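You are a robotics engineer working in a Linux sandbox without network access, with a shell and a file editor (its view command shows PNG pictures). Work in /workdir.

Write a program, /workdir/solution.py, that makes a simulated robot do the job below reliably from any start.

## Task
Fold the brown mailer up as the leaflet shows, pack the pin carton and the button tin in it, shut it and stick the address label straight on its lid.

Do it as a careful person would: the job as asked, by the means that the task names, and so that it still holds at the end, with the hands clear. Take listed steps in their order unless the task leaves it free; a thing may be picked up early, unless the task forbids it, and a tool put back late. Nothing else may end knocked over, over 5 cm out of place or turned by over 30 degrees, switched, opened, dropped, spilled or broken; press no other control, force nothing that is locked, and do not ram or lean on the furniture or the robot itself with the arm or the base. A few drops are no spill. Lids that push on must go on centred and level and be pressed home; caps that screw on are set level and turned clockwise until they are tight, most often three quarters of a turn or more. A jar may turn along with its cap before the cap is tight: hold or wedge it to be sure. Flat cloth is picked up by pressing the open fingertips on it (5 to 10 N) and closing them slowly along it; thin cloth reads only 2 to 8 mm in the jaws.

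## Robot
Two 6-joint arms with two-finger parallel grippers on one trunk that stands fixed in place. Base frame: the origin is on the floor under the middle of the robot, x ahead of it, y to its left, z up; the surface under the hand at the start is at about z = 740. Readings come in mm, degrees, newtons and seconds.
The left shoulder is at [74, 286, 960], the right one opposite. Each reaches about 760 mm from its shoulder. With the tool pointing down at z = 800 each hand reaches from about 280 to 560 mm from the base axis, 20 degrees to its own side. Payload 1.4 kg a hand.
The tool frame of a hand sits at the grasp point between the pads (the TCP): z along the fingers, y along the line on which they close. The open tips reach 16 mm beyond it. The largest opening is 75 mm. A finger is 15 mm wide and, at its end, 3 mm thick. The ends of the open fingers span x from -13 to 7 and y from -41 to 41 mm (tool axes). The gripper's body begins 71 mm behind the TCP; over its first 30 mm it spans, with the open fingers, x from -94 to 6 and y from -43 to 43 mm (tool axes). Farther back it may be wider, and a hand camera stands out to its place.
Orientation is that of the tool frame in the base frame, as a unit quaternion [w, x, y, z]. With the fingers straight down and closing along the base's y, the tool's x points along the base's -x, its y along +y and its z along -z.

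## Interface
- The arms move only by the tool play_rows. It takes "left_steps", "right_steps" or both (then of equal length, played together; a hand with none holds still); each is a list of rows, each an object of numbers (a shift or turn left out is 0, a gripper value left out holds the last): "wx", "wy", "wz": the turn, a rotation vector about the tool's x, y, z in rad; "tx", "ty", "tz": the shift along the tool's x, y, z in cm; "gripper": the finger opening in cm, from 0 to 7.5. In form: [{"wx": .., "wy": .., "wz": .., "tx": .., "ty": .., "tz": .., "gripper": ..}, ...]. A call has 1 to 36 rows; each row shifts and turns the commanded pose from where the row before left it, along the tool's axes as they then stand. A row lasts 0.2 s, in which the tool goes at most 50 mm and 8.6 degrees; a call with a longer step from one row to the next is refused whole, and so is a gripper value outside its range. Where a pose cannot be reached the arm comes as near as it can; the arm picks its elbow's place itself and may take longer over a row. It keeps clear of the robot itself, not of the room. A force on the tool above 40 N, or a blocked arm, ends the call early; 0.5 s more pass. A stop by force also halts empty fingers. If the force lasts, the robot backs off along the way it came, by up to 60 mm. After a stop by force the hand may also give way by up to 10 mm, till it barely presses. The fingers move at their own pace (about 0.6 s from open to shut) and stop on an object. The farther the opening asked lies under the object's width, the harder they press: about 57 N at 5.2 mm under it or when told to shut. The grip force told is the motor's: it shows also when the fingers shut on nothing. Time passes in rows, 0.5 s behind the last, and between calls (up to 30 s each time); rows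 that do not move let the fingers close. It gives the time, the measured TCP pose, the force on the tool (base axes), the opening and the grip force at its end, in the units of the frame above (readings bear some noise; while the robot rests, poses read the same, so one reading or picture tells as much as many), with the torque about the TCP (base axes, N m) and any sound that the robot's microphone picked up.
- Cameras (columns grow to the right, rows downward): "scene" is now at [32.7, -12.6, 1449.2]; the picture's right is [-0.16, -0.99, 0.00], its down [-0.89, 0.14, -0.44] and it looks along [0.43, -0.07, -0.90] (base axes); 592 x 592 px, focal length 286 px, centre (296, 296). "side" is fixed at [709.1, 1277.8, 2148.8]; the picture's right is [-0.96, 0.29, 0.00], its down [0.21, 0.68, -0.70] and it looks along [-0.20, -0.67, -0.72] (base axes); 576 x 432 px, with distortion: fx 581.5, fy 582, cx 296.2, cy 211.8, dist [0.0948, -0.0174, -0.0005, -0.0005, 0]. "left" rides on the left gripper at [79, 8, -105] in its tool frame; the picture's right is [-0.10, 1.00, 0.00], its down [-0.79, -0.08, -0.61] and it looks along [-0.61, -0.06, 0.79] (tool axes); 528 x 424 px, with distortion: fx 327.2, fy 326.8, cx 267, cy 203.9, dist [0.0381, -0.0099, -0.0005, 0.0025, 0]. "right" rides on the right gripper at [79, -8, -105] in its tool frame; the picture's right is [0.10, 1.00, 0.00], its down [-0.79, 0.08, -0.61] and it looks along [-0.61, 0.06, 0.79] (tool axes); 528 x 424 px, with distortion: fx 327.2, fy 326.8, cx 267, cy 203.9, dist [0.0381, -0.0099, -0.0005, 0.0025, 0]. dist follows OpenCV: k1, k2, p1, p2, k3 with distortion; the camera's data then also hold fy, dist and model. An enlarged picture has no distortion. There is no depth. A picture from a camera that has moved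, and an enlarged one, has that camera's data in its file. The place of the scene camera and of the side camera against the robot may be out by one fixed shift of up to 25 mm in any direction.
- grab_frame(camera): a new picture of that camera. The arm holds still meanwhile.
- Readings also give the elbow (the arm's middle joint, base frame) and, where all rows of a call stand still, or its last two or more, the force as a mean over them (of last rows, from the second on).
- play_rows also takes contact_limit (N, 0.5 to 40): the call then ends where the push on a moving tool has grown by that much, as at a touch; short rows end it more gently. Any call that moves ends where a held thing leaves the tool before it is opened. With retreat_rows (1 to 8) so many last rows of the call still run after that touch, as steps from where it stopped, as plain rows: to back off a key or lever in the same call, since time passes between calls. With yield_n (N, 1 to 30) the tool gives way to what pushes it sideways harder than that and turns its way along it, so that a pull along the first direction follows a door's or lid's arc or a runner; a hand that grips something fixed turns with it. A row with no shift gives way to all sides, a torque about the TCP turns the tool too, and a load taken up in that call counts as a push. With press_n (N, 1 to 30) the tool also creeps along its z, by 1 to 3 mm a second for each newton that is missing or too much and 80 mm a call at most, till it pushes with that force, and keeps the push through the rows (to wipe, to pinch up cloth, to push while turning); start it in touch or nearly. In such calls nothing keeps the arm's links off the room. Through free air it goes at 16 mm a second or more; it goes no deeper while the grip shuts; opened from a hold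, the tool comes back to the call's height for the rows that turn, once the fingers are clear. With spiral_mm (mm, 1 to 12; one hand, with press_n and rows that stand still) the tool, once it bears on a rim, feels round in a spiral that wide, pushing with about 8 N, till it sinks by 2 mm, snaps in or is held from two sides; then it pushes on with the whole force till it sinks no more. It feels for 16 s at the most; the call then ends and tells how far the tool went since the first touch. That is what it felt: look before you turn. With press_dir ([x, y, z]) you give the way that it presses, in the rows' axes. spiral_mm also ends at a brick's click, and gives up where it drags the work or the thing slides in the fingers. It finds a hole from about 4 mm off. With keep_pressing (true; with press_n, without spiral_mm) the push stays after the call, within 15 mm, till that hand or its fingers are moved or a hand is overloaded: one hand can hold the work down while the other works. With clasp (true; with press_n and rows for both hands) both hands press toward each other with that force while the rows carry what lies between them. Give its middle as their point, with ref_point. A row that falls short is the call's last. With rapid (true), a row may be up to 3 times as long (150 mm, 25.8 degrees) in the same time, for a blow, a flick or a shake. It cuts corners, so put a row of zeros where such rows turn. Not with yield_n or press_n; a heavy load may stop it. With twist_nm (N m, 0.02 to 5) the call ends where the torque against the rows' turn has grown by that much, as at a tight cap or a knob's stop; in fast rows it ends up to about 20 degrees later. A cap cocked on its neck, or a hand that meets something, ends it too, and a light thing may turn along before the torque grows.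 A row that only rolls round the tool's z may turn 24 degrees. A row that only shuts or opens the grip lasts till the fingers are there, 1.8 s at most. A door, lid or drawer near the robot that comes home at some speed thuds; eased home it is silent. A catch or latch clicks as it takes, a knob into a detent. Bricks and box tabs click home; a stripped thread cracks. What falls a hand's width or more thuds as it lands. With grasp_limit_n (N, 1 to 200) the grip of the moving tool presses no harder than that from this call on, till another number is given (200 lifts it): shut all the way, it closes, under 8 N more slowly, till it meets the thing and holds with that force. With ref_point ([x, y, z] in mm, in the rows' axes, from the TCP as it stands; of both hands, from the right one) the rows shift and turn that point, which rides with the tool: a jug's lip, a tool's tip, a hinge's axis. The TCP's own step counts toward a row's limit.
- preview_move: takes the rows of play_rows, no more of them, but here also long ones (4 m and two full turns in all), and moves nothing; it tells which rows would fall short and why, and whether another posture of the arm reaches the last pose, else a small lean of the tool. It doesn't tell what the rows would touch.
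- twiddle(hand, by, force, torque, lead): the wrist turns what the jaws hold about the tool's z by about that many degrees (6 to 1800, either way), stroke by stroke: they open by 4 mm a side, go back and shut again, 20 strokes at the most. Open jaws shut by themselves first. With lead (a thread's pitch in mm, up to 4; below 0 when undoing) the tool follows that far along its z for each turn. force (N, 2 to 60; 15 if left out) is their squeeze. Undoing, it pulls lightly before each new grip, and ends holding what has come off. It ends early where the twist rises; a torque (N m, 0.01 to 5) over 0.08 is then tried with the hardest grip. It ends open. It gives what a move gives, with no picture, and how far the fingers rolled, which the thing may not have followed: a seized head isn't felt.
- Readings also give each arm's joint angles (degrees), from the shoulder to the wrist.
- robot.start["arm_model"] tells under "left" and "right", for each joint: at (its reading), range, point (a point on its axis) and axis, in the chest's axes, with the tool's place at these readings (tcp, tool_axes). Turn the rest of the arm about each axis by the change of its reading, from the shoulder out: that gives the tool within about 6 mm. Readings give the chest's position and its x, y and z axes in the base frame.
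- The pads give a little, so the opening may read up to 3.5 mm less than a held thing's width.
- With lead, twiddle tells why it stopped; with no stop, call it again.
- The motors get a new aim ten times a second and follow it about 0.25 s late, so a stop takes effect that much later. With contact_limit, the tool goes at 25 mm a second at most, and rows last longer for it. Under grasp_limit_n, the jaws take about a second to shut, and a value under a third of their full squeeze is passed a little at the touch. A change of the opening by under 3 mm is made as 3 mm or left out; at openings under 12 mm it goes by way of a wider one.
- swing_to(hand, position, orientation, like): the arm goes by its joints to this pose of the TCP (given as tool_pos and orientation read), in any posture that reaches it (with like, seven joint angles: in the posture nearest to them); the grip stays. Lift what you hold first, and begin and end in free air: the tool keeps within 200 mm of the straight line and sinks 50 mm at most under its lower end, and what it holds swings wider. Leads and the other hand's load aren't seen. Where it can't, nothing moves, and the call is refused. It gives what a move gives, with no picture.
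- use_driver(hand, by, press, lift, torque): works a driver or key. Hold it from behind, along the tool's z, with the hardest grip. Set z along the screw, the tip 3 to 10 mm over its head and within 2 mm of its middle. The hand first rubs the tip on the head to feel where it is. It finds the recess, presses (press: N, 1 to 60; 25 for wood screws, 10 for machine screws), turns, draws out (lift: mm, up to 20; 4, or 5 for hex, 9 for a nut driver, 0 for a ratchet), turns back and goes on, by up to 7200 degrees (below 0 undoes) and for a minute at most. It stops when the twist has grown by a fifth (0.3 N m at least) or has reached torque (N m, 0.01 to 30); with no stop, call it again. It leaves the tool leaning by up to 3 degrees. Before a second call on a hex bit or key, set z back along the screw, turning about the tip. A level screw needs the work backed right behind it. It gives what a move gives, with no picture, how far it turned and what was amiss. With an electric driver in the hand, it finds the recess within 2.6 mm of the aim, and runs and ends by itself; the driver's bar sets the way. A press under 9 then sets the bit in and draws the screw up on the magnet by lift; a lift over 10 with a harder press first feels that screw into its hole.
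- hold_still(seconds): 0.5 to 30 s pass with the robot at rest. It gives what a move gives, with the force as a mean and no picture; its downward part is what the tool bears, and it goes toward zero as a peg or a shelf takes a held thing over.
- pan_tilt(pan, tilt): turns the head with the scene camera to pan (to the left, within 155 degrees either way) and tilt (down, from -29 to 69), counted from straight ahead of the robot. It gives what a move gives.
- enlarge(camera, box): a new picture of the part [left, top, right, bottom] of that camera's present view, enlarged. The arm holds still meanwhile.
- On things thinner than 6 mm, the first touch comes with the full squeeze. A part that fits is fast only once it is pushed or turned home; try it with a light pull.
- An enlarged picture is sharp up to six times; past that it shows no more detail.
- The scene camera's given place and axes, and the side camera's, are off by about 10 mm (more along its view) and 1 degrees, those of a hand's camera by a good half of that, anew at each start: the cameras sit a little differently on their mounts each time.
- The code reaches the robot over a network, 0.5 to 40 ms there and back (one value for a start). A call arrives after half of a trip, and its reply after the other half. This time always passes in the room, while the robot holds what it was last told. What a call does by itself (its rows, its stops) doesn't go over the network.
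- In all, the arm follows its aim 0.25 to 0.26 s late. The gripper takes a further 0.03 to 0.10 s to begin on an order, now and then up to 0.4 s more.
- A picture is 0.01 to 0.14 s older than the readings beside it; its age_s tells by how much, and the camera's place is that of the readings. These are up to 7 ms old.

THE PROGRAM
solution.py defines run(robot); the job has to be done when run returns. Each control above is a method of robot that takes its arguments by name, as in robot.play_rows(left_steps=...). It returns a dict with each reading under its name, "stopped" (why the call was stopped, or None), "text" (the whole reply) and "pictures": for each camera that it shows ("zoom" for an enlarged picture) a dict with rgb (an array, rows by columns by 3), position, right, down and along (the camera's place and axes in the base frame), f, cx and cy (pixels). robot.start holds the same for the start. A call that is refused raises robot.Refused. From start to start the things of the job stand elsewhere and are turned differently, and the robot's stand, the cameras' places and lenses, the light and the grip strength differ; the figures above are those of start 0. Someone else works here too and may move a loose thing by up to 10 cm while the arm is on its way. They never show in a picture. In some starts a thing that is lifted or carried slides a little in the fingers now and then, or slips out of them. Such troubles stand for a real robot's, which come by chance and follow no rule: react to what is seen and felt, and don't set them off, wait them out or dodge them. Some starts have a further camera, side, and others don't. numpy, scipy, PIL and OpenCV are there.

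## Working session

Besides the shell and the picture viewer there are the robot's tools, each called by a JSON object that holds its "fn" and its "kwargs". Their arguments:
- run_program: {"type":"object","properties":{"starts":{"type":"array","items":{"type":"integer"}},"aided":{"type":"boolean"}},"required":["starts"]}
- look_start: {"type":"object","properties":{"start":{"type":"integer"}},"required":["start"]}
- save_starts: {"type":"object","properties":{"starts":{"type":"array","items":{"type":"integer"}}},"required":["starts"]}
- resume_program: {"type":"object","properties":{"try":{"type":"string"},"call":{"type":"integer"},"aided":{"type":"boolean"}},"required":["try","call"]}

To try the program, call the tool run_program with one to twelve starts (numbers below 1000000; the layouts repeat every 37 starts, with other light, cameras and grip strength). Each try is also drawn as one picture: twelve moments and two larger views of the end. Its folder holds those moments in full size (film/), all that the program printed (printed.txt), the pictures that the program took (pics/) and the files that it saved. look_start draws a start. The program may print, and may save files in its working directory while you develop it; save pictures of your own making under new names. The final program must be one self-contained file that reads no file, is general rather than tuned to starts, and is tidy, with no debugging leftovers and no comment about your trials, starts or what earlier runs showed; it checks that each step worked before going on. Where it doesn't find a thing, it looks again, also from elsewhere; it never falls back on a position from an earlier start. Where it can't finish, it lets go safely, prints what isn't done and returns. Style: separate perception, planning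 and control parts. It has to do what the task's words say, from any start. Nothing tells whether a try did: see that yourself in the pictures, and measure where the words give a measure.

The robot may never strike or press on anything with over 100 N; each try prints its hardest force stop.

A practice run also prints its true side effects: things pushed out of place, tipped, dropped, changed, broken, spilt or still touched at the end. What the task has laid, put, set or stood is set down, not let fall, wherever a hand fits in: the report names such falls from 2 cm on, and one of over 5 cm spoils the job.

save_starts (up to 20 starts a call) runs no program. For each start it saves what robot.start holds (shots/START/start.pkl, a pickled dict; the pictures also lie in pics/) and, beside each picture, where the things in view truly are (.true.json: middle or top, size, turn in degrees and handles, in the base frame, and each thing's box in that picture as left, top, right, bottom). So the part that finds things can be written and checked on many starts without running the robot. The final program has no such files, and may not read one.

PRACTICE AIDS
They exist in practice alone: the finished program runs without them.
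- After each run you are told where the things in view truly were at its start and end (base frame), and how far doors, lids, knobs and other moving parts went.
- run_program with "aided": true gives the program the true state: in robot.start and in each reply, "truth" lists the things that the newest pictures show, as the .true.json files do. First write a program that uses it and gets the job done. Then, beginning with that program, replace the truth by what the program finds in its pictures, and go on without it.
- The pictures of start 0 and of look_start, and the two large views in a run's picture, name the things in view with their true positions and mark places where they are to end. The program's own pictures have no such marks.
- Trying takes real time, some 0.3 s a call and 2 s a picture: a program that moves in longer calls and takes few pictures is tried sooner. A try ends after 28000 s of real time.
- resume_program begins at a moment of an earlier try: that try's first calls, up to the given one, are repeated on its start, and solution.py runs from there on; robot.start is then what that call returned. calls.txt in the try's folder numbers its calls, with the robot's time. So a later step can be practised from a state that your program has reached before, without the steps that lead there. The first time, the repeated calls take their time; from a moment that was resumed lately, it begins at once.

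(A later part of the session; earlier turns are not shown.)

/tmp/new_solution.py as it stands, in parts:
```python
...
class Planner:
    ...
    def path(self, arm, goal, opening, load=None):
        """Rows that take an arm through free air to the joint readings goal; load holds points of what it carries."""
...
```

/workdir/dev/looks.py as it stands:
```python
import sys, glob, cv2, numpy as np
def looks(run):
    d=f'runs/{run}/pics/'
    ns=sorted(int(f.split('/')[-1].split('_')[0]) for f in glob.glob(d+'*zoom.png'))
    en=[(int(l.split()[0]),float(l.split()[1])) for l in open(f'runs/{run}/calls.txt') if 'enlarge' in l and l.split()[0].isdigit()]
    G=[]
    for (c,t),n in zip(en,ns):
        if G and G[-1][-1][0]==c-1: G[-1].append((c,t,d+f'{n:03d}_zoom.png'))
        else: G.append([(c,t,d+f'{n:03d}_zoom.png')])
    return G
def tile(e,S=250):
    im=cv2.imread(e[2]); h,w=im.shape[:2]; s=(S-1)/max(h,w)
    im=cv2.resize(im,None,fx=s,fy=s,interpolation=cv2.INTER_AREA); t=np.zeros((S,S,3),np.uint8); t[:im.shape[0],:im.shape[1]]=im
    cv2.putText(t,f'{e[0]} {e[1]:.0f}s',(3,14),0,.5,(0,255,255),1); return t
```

```bash
cd /workdir; python3 - <<'E'
import sys; sys.path.insert(0,'dev')
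from looks import *
G=looks('156_start205')
es=[e for g in G for e in g]
print([e[0] for e in es])
es=[e for e in es if 72<=e[0]<=125][:20]
T=[tile(e,300) for e in es]
while len(T)%5: T.append(T[0]*0)
cv2.imwrite('/tmp/m.png',np.vstack([np.hstack(T[i:i+5]) for i in range(0,len(T),5)]))
G=looks('156_start208')
print([(g[0][0],round(g[0][1]),len(g)) for g in G if g[0][0]>480])
E
sed -n 1,373p src/c_see.py
```

```text
[3, 6, 7, 10, 11, 14, 15, 17, 19, 21, 23, 25, 27, 29, 31, 33, 35, 37, 39, 41, 44, 46, 48, 50, 52, 54, 56, 58, 60, 62, 64, 66, 68, 70, 71, 72, 73, 74, 75, 76, 77, 79, 81, 82, 84, 85, 86, 88, 90, 92, 94, 96, 98, 100, 102, 104, 106, 108, 110, 113, 116, 117, 120, 121, 124, 125, 127, 129, 131, 133, 135, 137, 139, 141, 143, 145, 147, 149, 151, 154, 156, 158, 160, 162, 164, 166, 168, 170, 172, 174, 176, 178, 180, 181, 182, 183, 184, 185, 186, 187, 189, 191, 193, 194, 195, 197, 199, 201, 203, 205, 207, 209, 211, 213, 215, 217, 219]
[(481, 1205, 4), (486, 1212, 2), (495, 1227, 2), (515, 1284, 4), (520, 1292, 2), (527, 1304, 2), (541, 1341, 4), (546, 1348, 2), (553, 1360, 2), (572, 1412, 4), (577, 1421, 1), (579, 1426, 1), (588, 1447, 3), (598, 1472, 1), (601, 1485, 1), (603, 1489, 1), (610, 1506, 3), (621, 1527, 1), (623, 1534, 2), (629, 1546, 2), (646, 1595, 4), (651, 1603, 2), (658, 1615, 2), (670, 1651, 4), (675, 1661, 2), (683, 1675, 2), (694, 1709, 4), (699, 1718, 2), (711, 1742, 4), (716, 1749, 2), (725, 1762, 2), (742, 1813, 4), (747, 1819, 2), (767, 1882, 4), (772, 1889, 2), (778, 1911, 8), (787, 1918, 1), (789, 1923, 1), (797, 1945, 2), (801, 1953, 3), (812, 1989, 8), (821, 1998, 2), (836, 2053, 8), (845, 2059, 2), (852, 2083, 4), (857, 2091, 2), (864, 2116, 4), (869, 2122, 2), (875, 2146, 4)]


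# =========================================================================== perception: pictures

# Tints, as log(red / green) and log(blue / green), once a camera's colours are balanced on the table.
TABLE_TINT = np.array([-0.11, -0.29])


def tint_of(colours):
    logs = np.log(colours + 4)
    return logs[..., ::2] - logs[..., 1:2]


def soft_step(values, low, high):
    return np.clip((values - low) / (high - low), 0, 1)


def unclipped(rgb):
    """A picture's colours, with the red and the green restored that overexposed card has lost."""
    red, green, blue = cv2.split(rgb.astype(np.float32))
    green += np.maximum(1.31 * blue - green, 0) * soft_step(np.minimum(red, green), 243, 250) * soft_step(blue, 228, 218)
    red += np.maximum(1.19 * green - red, 0) * soft_step(red, 238, 248) * soft_step(blue / (green + 1), 0.86, 0.82)
    return cv2.merge([red, green, blue])


def table_grid(xs, ys, z=TABLE):
    return np.stack(np.meshgrid(xs, ys, z, indexing="ij"), -1)[:, :, 0].astype(float)


class View:
    """A picture without distortion, the frame of its camera, and where the robot is not in the way."""

    def __init__(self, picture, T, robot_balls=(), balance=None):
        self.T, self.f, self.middle = T, picture["f"], np.array([picture["cx"], picture["cy"]]) - 0.5
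        self.colours = cv2.GaussianBlur(unclipped(picture["rgb"]), (0, 0), 0.8)
        self.free = np.ones(self.colours.shape[:2], np.uint8)
        for balls, part in product(robot_balls, Arm.PARTS):
            self.cover(balls[part], 1.15 * Arm.RADII[part] + 1.5)
        self.hide(TRUNK)
        self.balance = self.table_balance() if balance is None else balance
        self.colours *= 1 if self.balance is None else self.balance
        self.tint = tint_of(self.colours)

    def cover(self, centres, radii):
        ahead = self.depth(centres) > radii + 12
        rim = turn(EZ, np.arange(0, 360, 30))[..., 0] @ self.T[:3, :3].T
        if ahead.any():
            pixels = self.project(centres[ahead, None] + radii[ahead, None, None] * rim).reshape(-1, 2)
            cv2.fillConvexPoly(self.free, cv2.convexHull(np.clip(pixels, -9000, 9000).astype(np.int32)), 0)

    def hide(self, solid):
        """Leave out of account what a solid covers."""
        rim = np.vstack([solid.outline, along_outline(solid.outline, 40)[0]])
        corners = apply(solid.T, np.vstack([rim + share * solid.thickness * EZ for share in np.linspace(-0.5, 0.5, 5)]))
        self.cover(corners, np.full(len(corners), 3))

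    def table_balance(self):
        """Factors that give the table, as the commonest greenish colour, its usual tint and brightness, if it is in view."""
        grid = table_grid(np.arange(330, 700, 4), np.arange(-560, 560, 4))
        colours = self.at(self.colours, grid)[self.at(self.free, grid) > 0]
        tints = tint_of(colours)
        near = norm(tints - TABLE_TINT) < 0.2
        if near.sum() < 300:
            return None
        for _ in range(3):
            near = norm(tints - np.median(tints[near], 0)) < 0.07
        return 110 * np.exp([TABLE_TINT[0], 0, TABLE_TINT[1]]) / np.median(colours[near], 0)

    def depth(self, points):
        return (points - self.T[:3, 3]) @ self.T[:3, 2]

    def project(self, points):
        local = (points - self.T[:3, 3]) @ self.T[:3, :3]
        return local[..., :2] / np.maximum(local[..., 2:], 1) * self.f + self.middle

    def rays(self, pixels):
        return (pixels - self.middle) / self.f @ self.T[:3, :2].T + self.T[:3, 2]

    def pick(self, image, pixels):
        """Values of an image at the nearest pixels; zero outside it and where the robot is."""
        rows, columns = self.free.shape
        u, v = np.moveaxis(np.rint(pixels).astype(int), -1, 0)
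        inside = (u >= 0) & (u < columns) & (v >= 0) & (v < rows)
        u, v = u * inside, v * inside
        return (image[v, u].T * (inside * self.free[v, u]).T).T

    def at(self, image, points):
        return self.pick(image, self.project(points))

    @cached_property
    def card(self):
        """From 0 to 1, how much each pixel looks like card."""
        red, blue = np.moveaxis(self.tint, -1, 0)
        return soft_step(red - blue, 0.33, 0.44) * soft_step(red, 0.07, 0.14)

    @cached_property
    def table(self):
        return soft_step(norm(self.tint - TABLE_TINT), 0.16, 0.08)

    @cached_property
    def brown(self):
        """How much of the card's colour there is in each pixel: none in the table, in grey and in the card's cut edges."""
        return self.colours @ np.float32([1, -0.6, -0.4])

    @cached_property
    def evidence(self):
        """At half size, from 0 to 1: the card's outline facing in each of 16 directions, then lines on the card in each of 8."""
        def slopes(image):
            return cv2.resize(np.dstack(np.gradient(image)[::-1]), None, fx=0.5, fy=0.5, interpolation=cv2.INTER_AREA)
        rims, lines = slopes(cv2.GaussianBlur(self.card, (0, 0), 1.3)), slopes(np.log(self.colours[..., :2].mean(2) + 12))
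        lines -= cv2.medianBlur(np.dstack([lines, lines]), 5)[..., :2]
        lines *= cv2.resize(cv2.dilate(self.card, np.ones((7, 7))), lines.shape[1::-1])[..., None]
        ways = turn(EZ, np.arange(16) * 22.5)[:, :2, :2].astype(np.float32)
        layers = [soft_step(-rims @ way[:, 0] - 1.5 * abs(rims @ way[:, 1]), 0.015, 0.08) for way in ways]
        layers += [soft_step(abs(lines @ way[:, 0]) - 1.5 * abs(lines @ way[:, 1]), 0.006, 0.025) for way in ways[:8]]
        return cv2.GaussianBlur(cv2.dilate(np.dstack(layers), np.ones((3, 3))), (0, 0), 0.8)


# =========================================================================== perception: the mailer

class Blank:
    """Points along the panels' edges and on their faces, and a chart of the panels with a cell for each mm."""

    CORNER = np.array([-220, -120])

    def __init__(self):
        self.chart = np.full((400, 440), -1, np.int8)
        rims = []
        for index, (_, _, _, outline) in enumerate(PANELS.values()):
            cv2.fillPoly(self.chart, [np.rint(outline[:, :2] - self.CORNER).astype(np.int32)], index)
            points, normals = along_outline(outline, 6, 2)
            rims.append(np.c_[points, normals, np.full(len(points), index)])
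        rims = np.vstack(rims)
        rims = rims[(abs(rims[:, 0]) < 214) | (abs(abs(rims[:, 1]) - 29) > 12)]  # the tabs are left out
        self.points, self.normals, self.panel = rims[:, :3], rims[:, 3:6], rims[:, 6].astype(int)
        rows, columns = np.nonzero(self.chart[::12, ::12] >= 0)
        self.faces = np.c_[12 * np.c_[columns, rows] + self.CORNER, 0 * rows]
        self.face_panel = self.chart[12 * rows, 12 * columns]
        self.hanging = np.array([[each in hanging_on(name) for name in PANELS] for each in PANELS])

    def hits(self, frames, eye, rays):
        """For each panel and ray, at what depth they meet; infinite where they do not."""
        local = frames[:, :3, :3].transpose(0, 2, 1)
        eyes, rays = local @ (eye - frames[:, :3, 3])[..., None], local @ rays.T
        depth = -eyes[:, 2] / (rays[:, 2] + 1e-9)
        x, y = (np.clip(eyes[:, i] + depth * rays[:, i] - self.CORNER[i] + 0.5, 0, size - 1).astype(int)
                for i, size in enumerate(self.chart.shape[::-1]))
        return np.where(self.chart[y, x] == np.arange(len(frames))[:, None], depth, np.inf)


BLANK = Blank()
Edges = namedtuple("Edges", "panel points pixels outward length bare")
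Edges.__doc__ = """Points on the edges that a view should show; bare ones have no card behind them."""


def panel_frames(mailer):
    return mailer.base @ mailer.frames


def placed(frames, points):
    return np.einsum("nij,nj->ni", frames[:, :3, :3], points) + frames[:, :3, 3]


def visible_edges(view, frames):
    eye, own = view.T[:3, 3], frames[BLANK.panel]
    points, faces = placed(own, BLANK.points), own[:, :3, 2]
    facing = np.sign(((eye - points) * faces).sum(1))[:, None]
    points = points + facing * faces * CARD / 2
    tangents = own[:, :3, 1] * BLANK.normals[:, :1] - own[:, :3, 0] * BLANK.normals[:, 1:2]
    pixels, depth = view.project(points), view.depth(points)
    along = (view.project(points + tangents) - pixels) * facing
    outward, scale = unit(along)[:, ::-1] * [-1, 1], view.f / depth
    middles = view.project(points - facing * faces * CARD / 2)
    inside, outside = (BLANK.hits(frames, eye, view.rays(middles + mm * scale[:, None] * outward)) for mm in (-2.5, 3.5))
    behind, far = frames[outside.argmin(0), :3], outside.min(0)
    flush = (abs((behind[..., 2] * faces).sum(1)) > 0.85) & (abs(((points - behind[..., 3]) * behind[..., 2]).sum(1)) < 3)
    flush &= np.isfinite(far)
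    seen = (inside.argmin(0) == BLANK.panel) & np.isfinite(inside.min(0)) & ~flush & (far > depth - 6)
    seen &= view.pick(view.free, pixels) > 0
    return Edges(*(each[seen] for each in (BLANK.panel, points, pixels, outward, norm(along) / scale, np.isinf(far))))


def measure_edges(view, edges, reach):
    """For each edge point, how far outward (mm) the picture shows the edge, in what direction, and how surely."""
    scale, offsets = view.f / view.depth(edges.points), np.linspace(-reach - 1, reach + 1, int(4 * reach) + 9)
    pixels = edges.pixels[:, None] + (offsets * scale[:, None])[..., None] * edges.outward[:, None]
    inner, outer = (map_coordinates(view.brown, (pixels + step * edges.outward[:, None]).T[::-1], order=1, mode="nearest").T
                    for step in (-1.2, 1.2))
    fall = np.where(edges.bare[:, None], inner - outer, np.maximum(inner - outer, 0.7 * (outer - inner)))
    fall *= view.pick(view.card, pixels - 3 * edges.outward[:, None]) > 0.3
    rows, best = np.arange(len(fall)), (fall * (1 - 0.5 * abs(offsets) / reach))[:, 1:-1].argmax(1) + 1
    a, b, c = (fall[rows, best + i] for i in (-1, 0, 1))
    found = offsets[best] + (offsets[1] - offsets[0]) * np.clip((a - c) / np.minimum(2 * (a - 2 * b + c), -1e-6), -1, 1)
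    sure = soft_step(b / (np.maximum(inner, outer)[rows, best].clip(0) + 8), 0.05, 0.2) * (abs(found) < reach)
    rays = view.rays(edges.pixels)
    across = view.rays(edges.pixels + edges.outward) - rays
    direction = unit(np.cross(rays, np.cross(across, view.T[:3, 2])))
    return found * (direction * unit(across)).sum(1), direction, sure * edges.length * np.where(edges.bare, 1, 0.5)


def twist_rates(points, directions, centre):
    """How far points move along directions for each part of a small turn about a centre, and of a shift."""
    return np.c_[np.cross(points - centre, directions), directions]


def twist_about(centre, six):
    return frame(centre) @ small_frame(six) @ frame(-centre)


def likely_place(views, mailer, places):
    """That one of the places at which most of the mailer lies on what looks like card, and the share that does."""
    points = placed(mailer.frames[BLANK.face_panel], BLANK.faces)[::2]
    shares = []
    for chunk in np.array_split(places, len(places) // 2000 + 1):
        bases = level_frame(chunk, TABLE + CARD / 2)
        spots = points @ bases[:, :3, :3].transpose(0, 2, 1) + bases[:, None, :3, 3]
        shares.append(np.mean([view.at(view.card - (1 + view.table) / 2, spots).mean(1) for view in views], 0))
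    shares = np.concatenate(shares)
    return places[shares.argmax()], 2 * shares.max()


def places_around(place, mm, degrees, count=9, turns=9):
    shifts = np.linspace(-mm, mm, count)
    return place + np.array(list(product(shifts, shifts, np.linspace(-degrees, degrees, turns))))


def locate(views, mailer, mm, degrees):
    """Where the mailer lies, within so many mm and degrees of where it is thought to, and how well that fits."""
    found = []
    for yaw in np.arange(-(degrees // 30), degrees // 30 + 1) * 30:
        place = mailer.place + yaw * EZ
        for search in ((mm, 10, 2 * int(mm / 30) + 3, 3), (18, 9, 7, 7), (5, 2, 5, 5)):
            place, share = likely_place(views, mailer, places_around(place, *search))
        found.append((share, tuple(place)))
    share, place = max(found)
    return mailer.but(place), share


def aim_at_blank(view, mailer, mm):
    """Turn a view's camera so that the mailer, which it seems to show up to so many mm off, comes to its place."""
    eye = view.T[:3, 3]
    seen, known = (unit(apply(each.base, 60 * EY) - eye) for each in (locate([view], mailer, mm, 0)[0], mailer))
    view.T = twist_about(eye, np.r_[np.cross(seen, known), 0, 0, 0]) @ view.T


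def camera_by_blank(view, mailer):
    """Move a view's camera to where it must be to see the mailer as it does.

    Gives the covariance of that frame about the mailer's base, or None if too little of the mailer is seen.
    """
    centre, frames = mailer.base[:3, 3], panel_frames(mailer)
    for reach in (22, 16, 12, 8, 5, 3, 2, 2):
        edges = visible_edges(view, frames)
        if len(edges.panel) < 60:
            return None
        misses, directions, sure = measure_edges(view, edges, reach)
        rates, step = twist_rates(edges.points, directions, centre), np.zeros(6)
        for _ in range(4):
            weighted = rates.T * sure / (1 + ((misses - rates @ step) / (reach / 5)) ** 2)
            information = weighted @ rates + np.diag([300] * 3 + [0.002] * 3)
            step = np.linalg.solve(information, weighted @ misses)
        view.T = inverse(twist_about(centre, step)) @ view.T
    return np.linalg.inv(information) if sure @ (abs(misses) < 1) > 0.6 * edges.length.sum() else None


# =========================================================================== perception: calibration

Sighting = namedtuple("Sighting", "arm q way camera spread")


def calibrate(arms, sightings, mailer):
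    """Fit the arms' errors and the mailer's place to sightings, which hold camera frames against the mailer's base."""
    expected = np.r_[np.radians([0.5, 0.5, 0.5, 2.5, 2.5, 2.5, 0.35, 0.35, 0.35]), 4, 4, 9, 7, 7, 4]
    noise = np.diag(np.r_[np.radians([0.08] * 3), [0.5] * 3] ** 2)
    weights = [np.linalg.inv(np.linalg.cholesky(each.spread + noise)) for each in sightings]

    def misses(values):
        for arm, errors in zip(arms, values[3:].reshape(2, -1) * expected):
            arm.offsets, arm.mount_error, arm.shift = np.split(errors, [6, 12])
        base, rows = mailer.but(mailer.place + values[:3]).base, []
        for (arm, q, way, camera, _), weight in zip(sightings, weights):
            miss = base @ camera @ inverse(arm.camera_at(q, way))
            six = weight @ np.r_[rotvec(miss), apply(miss, base[:3, 3]) - base[:3, 3]]
            rows.append(six / (1 + norm(six) / 12) ** 0.6)
        return np.r_[np.ravel(rows), values[3:], values[:3] / 40]

    values = least_squares(misses, np.zeros(33), method="lm", xtol=1e-4, ftol=1e-4).x
    misses(values)
    return mailer.but(mailer.place + values[:3])


# =========================================================================== perception: the other things

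def looks_like(view, name):
    """Where a view shows the colour of an item, or of paper: masks for different light, the second of which holds in any."""
    red, blue = np.moveaxis(view.tint, -1, 0)
    if name == "pin carton":
        limits = (0.2, 0.12, 40), (0.09, 0.12, 70), (-0.01, 0.12, 170), (-0.04, 0.16, 115), (0.35, 0.22, 30)
        return [(red > least) & (blue > -cast) & (view.colours[..., 0] > light) for least, cast, light in limits]
    if name == "button tin":
        limits = (-0.35, -0.22, 25), (-0.22, -0.22, 25), (-0.05, -0.19, 55), (-0.02, -0.12, 110)
        return [(red < most) & (blue > least) & (blue < 0.08) & (view.colours[..., 1] > light) for most, least, light in limits]
    white = (red - blue < 0.3) & (red + np.clip(blue + 0.2, 0, 0.14) > -0.06)
    return [white & (view.colours[..., 2] > light) for light in (115, 75, 170)]


def outlines(mask):
    return cv2.findContours(mask, cv2.RETR_EXTERNAL, cv2.CHAIN_APPROX_SIMPLE)[0]


def find_patches(view, name, size, plane, within):
    """Frames of the rectangles of a thing's colour in a plane, near its origin, and how far (mm) their sides are from size."""
    cell = max(0.5, within / 250)
    steps = np.arange(-within, within, cell)
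    masks = view.at(np.stack(looks_like(view, name), -1), apply(plane, table_grid(steps, steps, 0)))
    speck, *gaps = (cv2.getStructuringElement(cv2.MORPH_ELLIPSE, (int(mm / cell) | 1,) * 2) for mm in (11, 5, 28))
    found = []
    for mask, across in product(np.moveaxis(masks, -1, 0).astype(np.uint8, order="C"), gaps):
        mask = cv2.fillPoly(0 * mask, outlines(cv2.morphologyEx(mask, cv2.MORPH_CLOSE, across)), 1)
        for outline in outlines(cv2.morphologyEx(mask, cv2.MORPH_OPEN, speck)):
            middle, sides, yaw = cv2.minAreaRect(steps[outline[:, 0, ::-1]].astype(np.float32, order="C"))
            if (sides[0] > sides[1]) != (size[0] > size[1]):
                sides, yaw = sides[::-1], yaw + 90
            inside = cv2.fillPoly(0 * mask, [outline], 1) > 0
            if inside.sum() * cell ** 2 > 0.65 * np.prod(sides) and masks[inside, 1].mean() > 0.02:
                found.append((plane @ level_frame([*middle, wrap(yaw, 180)], 0), abs(np.subtract(sides, size)).max()))
    return sorted(found, key=lambda each: each[1])


def find_thing(view, name, near, within):
    """Frame of an item or of the label, and its error in size; the label's y leads onto its dark feeder."""
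    found = find_patches(view, name, ITEMS.get(name, LABEL), frame(near), within)
    if name not in ITEMS:
        red, blue = np.moveaxis(view.tint, -1, 0)
        grey = (blue > -0.1) & (abs(red) < 0.2) & (view.colours[..., 1] < 150)

        def on_feeder(T):
            return view.at(grey, apply(T, [[-42, 28, 0], [-42, 55, 0], [0, 60, 0], [42, 55, 0], [42, 28, 0]])).sum()
        found = [(max(T, T @ frame(rotation=turn(EZ, 180)), key=on_feeder), error) for T, error in found]
        found = [(T, error) for T, error in found if on_feeder(T) > 2]
    return found[0] if found else (None, np.inf)


def table_chart(views):
    """Cells of the table's plane, those in which some view shows the table, and those in which one shows paper."""
    grid = table_grid(np.arange(100, 1000, 4), np.arange(-640, 640, 4))
    bare = np.any([view.at(view.table, grid) > 0.6 for view in views], 0).astype(np.uint8)
    bare = cv2.morphologyEx(cv2.morphologyEx(bare, cv2.MORPH_OPEN, np.ones((3, 9))), cv2.MORPH_CLOSE, np.ones((3, 7)))
    return grid, bare > 0, np.any([view.at(looks_like(view, "paper")[0], grid) for view in views], 0)


def find_table_edge(views):
    """The table's near edge, as a line (x, y, offset) with its normal pointing onto the table."""
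    grid, bare, _ = table_chart(views)
    firsts = grid[bare.argmax(0), np.arange(bare.shape[1])][bare.any(0)]
    lines = np.array([[cosd(skew), sind(skew), -x] for skew in range(-16, 17) for x in range(110, 460, 3)])
    behind = lines[:, :2] @ firsts[:, :2].T + lines[:, 2:]
    return lines[((abs(behind) < 7).sum(1) - (behind < -12).sum(1)).argmax()]


def find_leaflet(views):
    """A solid round the leaflet, which stands on the table and leans back."""
    grid, bare, paper = table_chart(views)
    far_side = (grid[..., 0] > 520) & (abs(grid[..., 1]) < 480)
    covered = cv2.morphologyEx((paper & ~bare & far_side).astype(np.uint8), cv2.MORPH_OPEN, np.ones((3, 3)))
    count, groups, sizes, _ = cv2.connectedComponentsWithStats(covered)
    if count < 2 or sizes[1:, cv2.CC_STAT_AREA].max() < 900:
        return None
    cells = grid[groups == 1 + sizes[1:, cv2.CC_STAT_AREA].argmax()]
    cells = cells[cells[:, 0] < cells[:, 0].min() + 140]
    outline = cells[cv2.convexHull(cells[:, :2].astype(np.float32), returnPoints=False).ravel()]
    foot = outline[outline[:, 0].argmin()]
    return Prism(about(foot, EY, 15) @ frame(foot + 110 * EZ), outline - foot, 380)
```

View /tmp/m.png

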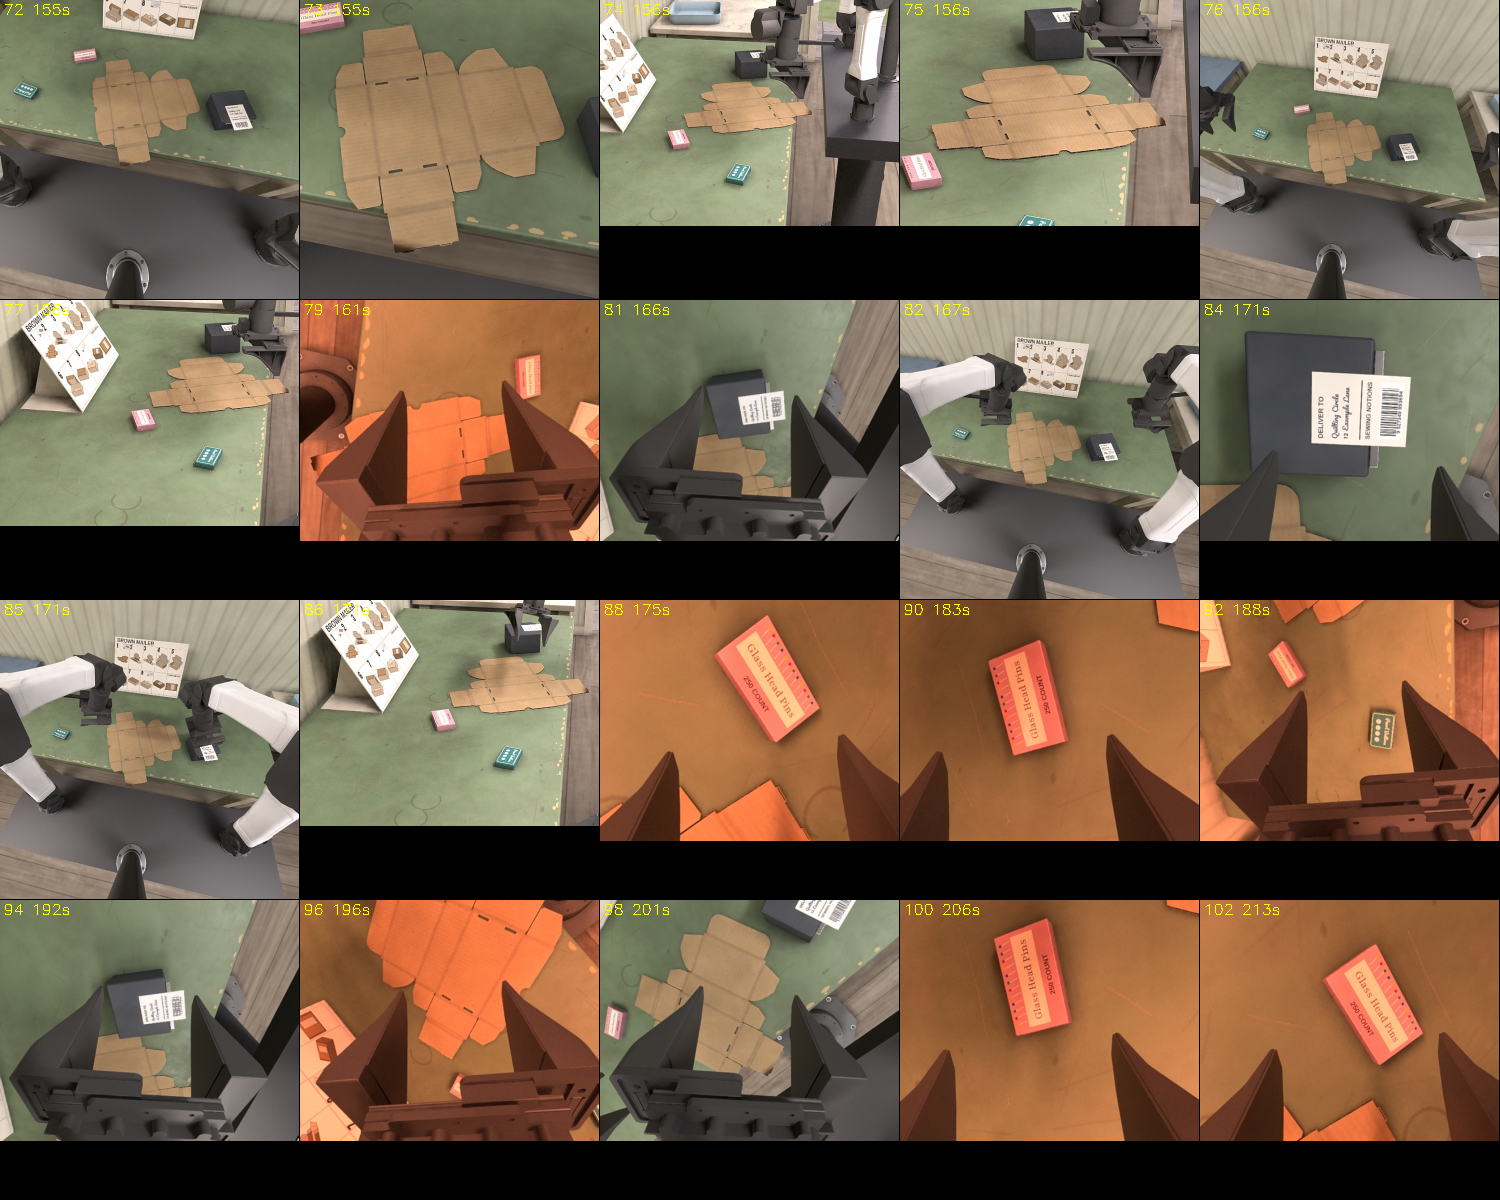

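```bash
cd /workdir && ls runs/156_start205/pics | head -12; python3 - <<'E'
import sys; sys.path.insert(0,'dev')
from looks import *
G=looks('156_start205')
es=[e for g in G for e in g]
es=[(0,0,'runs/156_start205/pics/000_left.png')]*len(glob.glob('runs/156_start205/pics/000_left.png'))+[e for e in es if e[0] in (3,6,10,14,17,19,21,23,25,27,29,31,33,35,37,39,41,116,120,124,131,149,217)]
T=[tile(e,250) for e in es]
while len(T)%6: T.append(T[0]*0)
cv2.imwrite('/tmp/m.png',np.vstack([np.hstack(T[i:i+6]) for i in range(0,len(T),6)]))
G=looks('156_start208')
es=[e for g in G for e in g if g[0][0] in (588,610,621,742,767,875) or e[0]==598]
T=[tile(e,375) for e in es]
while len(T)%4: T.append(T[0]*0)
cv2.imwrite('/tmp/m2.png',np.vstack([np.hstack(T[i:i+4]) for i in range(0,len(T),4)]))
E
sed -n '455,575p' src/e_strokes.py
```

```text
000_left.json
000_left.png
000_right.json
000_right.png
000_scene.json
000_scene.png
000_side.json
000_side.png
004_zoom.json
004_zoom.png
008_zoom.json
008_zoom.png

def tuck_ins(mailer):
    """Ways to lower the lid astride its front crease; the leading fingertip guides the tuck flap behind the front wall.

    The trailing fingertip first loads the lid's spring, so that the lid does not give way when the flap is bent.
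    """
    lid, tuck, strokes = mailer["lid"], mailer["tuck"], []
    for heading, pitch, slant in product((0, 180), (10, 25, 40, 50), (8, 18)):
        def step(shape, spot, finger, opening, roll=0, pace=5, **options):
            tip = lowest_corner(pitch, -finger * cosd(heading) * opening / 2)
            R = turn(EX, roll) @ attitude(heading, pitch)
            return Step(tool_at(spot + 10 * cosd(heading) * EX, R, tip), opening, pace, foot=tip, shape=shape, **options)

        def lowering(lid, tuck=tuck, out=199, off=0, up=0, roll=0, push=0, **options):
            shape = mailer.but(lid=lid, tuck=tuck)
            spot = apply(shape.folded("lid"), [0, out, -CARD / 2 - off]) + up * EZ
            return step(shape, spot, -1, 75, roll, 7, force=push * shape.folded("lid")[:3, 2], **options)

        def guiding(lid, tuck, radius, push=0, **options):
            shape, roll = mailer.but(lid=lid, tuck=tuck), np.interp(tuck, [36, 60, 100], [-12, 0, slant])
            spot = apply(shape.folded("tuck"), [0, 216.6 + radius, -CARD / 2])
            force = shape.folded("tuck")[:3, 2] * max(0, tuck - mailer["tuck"]) / 20 + shape.folded("lid")[:3, 2] * push
            opening = min(75, (radius * sind(tuck) + CARD) / cosd(lid - roll))
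            return step(shape, spot, 1, opening, roll, 4, force=force, **options)._replace(foot=TIP)
        work = [lowering(lid, off=8, up=60), lowering(lid, off=8, exact=True)]
        work += [lowering(angle, roll=roll, push=1.3) for angle, roll in zip(np.linspace(lid, 52, 4), (0, 0, -5, -10))]
        work += [guiding(52, angle, 38) for angle in (36, 55, 72, 88, 104)]
        work += [guiding(53, 112, 36, wait=0.6), guiding(62, 113, 31, 1), guiding(71, 110, 23, 2),
                 guiding(78, 103, 17, 2.5, wait=0.6)]
        work += [lowering(80, 96, 186, push=2, wait=0.4), lowering(91, 88, 194, push=3),
                 lowering(91, 88, 194, push=8, wait=4)]
        leave = [lowering(91, 88, 194), lowering(91, 88, 194, up=70)]
        strokes.append(Stroke(work, leave, [0, -30, 0], ["lid", "tuck"], slant / 2))
    return roomy(strokes, mailer), rim_presses(mailer)


def lid_raisings(mailer):
    """Ways to bend a half shut lid back by the edge of its flap, so that it has the spring again that tucking in needs."""
    strokes = []
    for heading, pitch in product((0, 180), (10, 25, 40, 55)):
        def at(lid, off=0, up=0, **options):
            shape = mailer.but(lid=lid)
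            spot = apply(shape.folded("tuck"), [0, 268.7, 0]) + [0, -6 - off, up - 16]
            return Step(tool_at(spot, attitude(heading, pitch)), 0, 8, shape=shape, **options)
        work = [at(mailer["lid"], 14, 50), at(mailer["lid"], 14)]
        work += [at(lid, force=1.5 * EY) for lid in np.linspace(mailer["lid"], -22, 7)]
        leave = [work[-1]._replace(wait=5), at(-8), at(2, 8), at(2, 14, 50)]
        strokes.append(Stroke(work, leave, (), ["tuck"]))
    return roomy(strokes, mailer), rim_presses(mailer)


def lid_presses(mailer):
    """Ways to press the lid home."""
    shut, strokes = mailer.but(lid=91, tuck=89), []
    for heading, pitch in product(range(0, 360, 30), (10, 25)):
        def at(shape, up=0, **options):
            spot = apply(shape.folded("lid"), [0, 200, -CARD / 2]) + up * EZ
            return Step(tool_at(spot, attitude(heading, pitch), lowest_corner(pitch)), 0, 6, shape=shape, **options)
        work = [at(mailer, 60), at(mailer, 10)] + [at(shape) for shape in mailer.towards(shut, 3)]
        strokes.append(Stroke(work + [at(shut, force=-14 * EZ, wait=8)], [at(shut), at(shut, 70)], [0, -34, 0], ["lid"]))
    return roomy(strokes, mailer)


ITEM_PITCHES = (27, 31, 35)  # slants at which the hand fits between the mailer's front and its lid


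def item_grip(pitch, heading=0):
    """Tool frame, against an item's middle, in which the fingers lie against its long sides."""
    return tool_at(np.array([-5 * cosd(heading), 0, -4.5]), attitude(heading, pitch), lowest_corner(pitch))


def item_load(name, grip):
    """The lower corners of a held item, against the tool."""
    return apply(inverse(grip), rectangle(*ITEMS[name]) - ITEM_HEIGHT / 2 * EZ)


def item_picks(mailer, item, pitch, squeeze):
    """Ways to pick an item up by its long sides."""
    strokes, T = [], inverse(mailer.base) @ item.T
    for heading in (0, 180):
        def at(up, opening, **options):
            return Step(frame(up * EZ) @ T @ item_grip(pitch, heading), opening, squeeze=squeeze, **options)
        work = [at(60, 75), at(24, 75, exact=True), at(0, 75, pace=6, wait=0.2), at(0, 0, wait=1.6)]
        strokes.append(Stroke(work, [at(22, 0, pace=6)]))
    return strokes


def item_drops(mailer, name, grip, squeeze, x, floor=0):
    """Ways to set a held item down lengthwise in the mailer, on a floor of that height."""
    strokes, width = [], ITEMS[name][1]
    for yaw in (90, -90):
        def at(up, opening=0, aside=0, **options):
            spot = [x - aside * np.sign(x), 2.5 - max(0, up - 70) / 2, CARD / 2 + ITEM_HEIGHT / 2 + floor + up]
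            return Step(frame(spot, turn(EZ, yaw)) @ grip, opening or width, squeeze=squeeze, **options)
        work = [at(95), at(66, exact=True), at(10, pace=8), at(-1, pace=3)]
        leave = [at(0, width + 7, 1, wait=0.6), at(24, width + 7, 1, pace=6), at(95, width + 7, 8)]
        strokes.append(Stroke(work, leave, [x, 0, 0], side_panels("R" if x > 0 else "L")))
    return roomy(strokes, mailer)


def item_slides(mailer, item, shift):
    """Ways to slide an item over the table under two fingertips."""
    strokes, T = [], inverse(mailer.base)
    for heading, pitch in product(range(0, 360, 30), (7, 25, 42)):
        def at(share, up, press=0, pull=0, pace=8):
            tip, force = lowest_corner(pitch), press * (pull * unit(shift) - EZ)
            pose = tool_at(item.T[:3, 3] + share * shift + (ITEM_HEIGHT / 2 + up) * EZ, attitude(heading, pitch), tip)
            return Step(T @ pose, 24, pace, force=T[:3, :3] @ force, foot=tip)
        work = [at(0, 50), at(0, 8)._replace(exact=True), at(0, 0, 4, pace=3), at(0, 0, 4, 0.5), at(1, 0, 4, 0.5), at(1, 0, 4)]
        strokes.append(Stroke(work, [at(1, 0), at(1, 50)]))
    return strokes


LABEL_FREE = 73  # how far the label stands out of the fingers
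# How many degrees the fingers point off the label's length, and which of them is on top.
LABEL_GRIPS = list(product([*range(-50, 51, 10), -45, 45], (1, -1)))


def label_grip(along, up, dip, swing, flip):
    """Tool frame, against the flat label, that holds its near end dipping towards the far end."""
    return tool_at(np.array([18 * sind(swing), along, up]), turn(EX, -dip) @ turn(EZ, swing) @ np.c_[flip * EX, -flip * EZ, EY])
```

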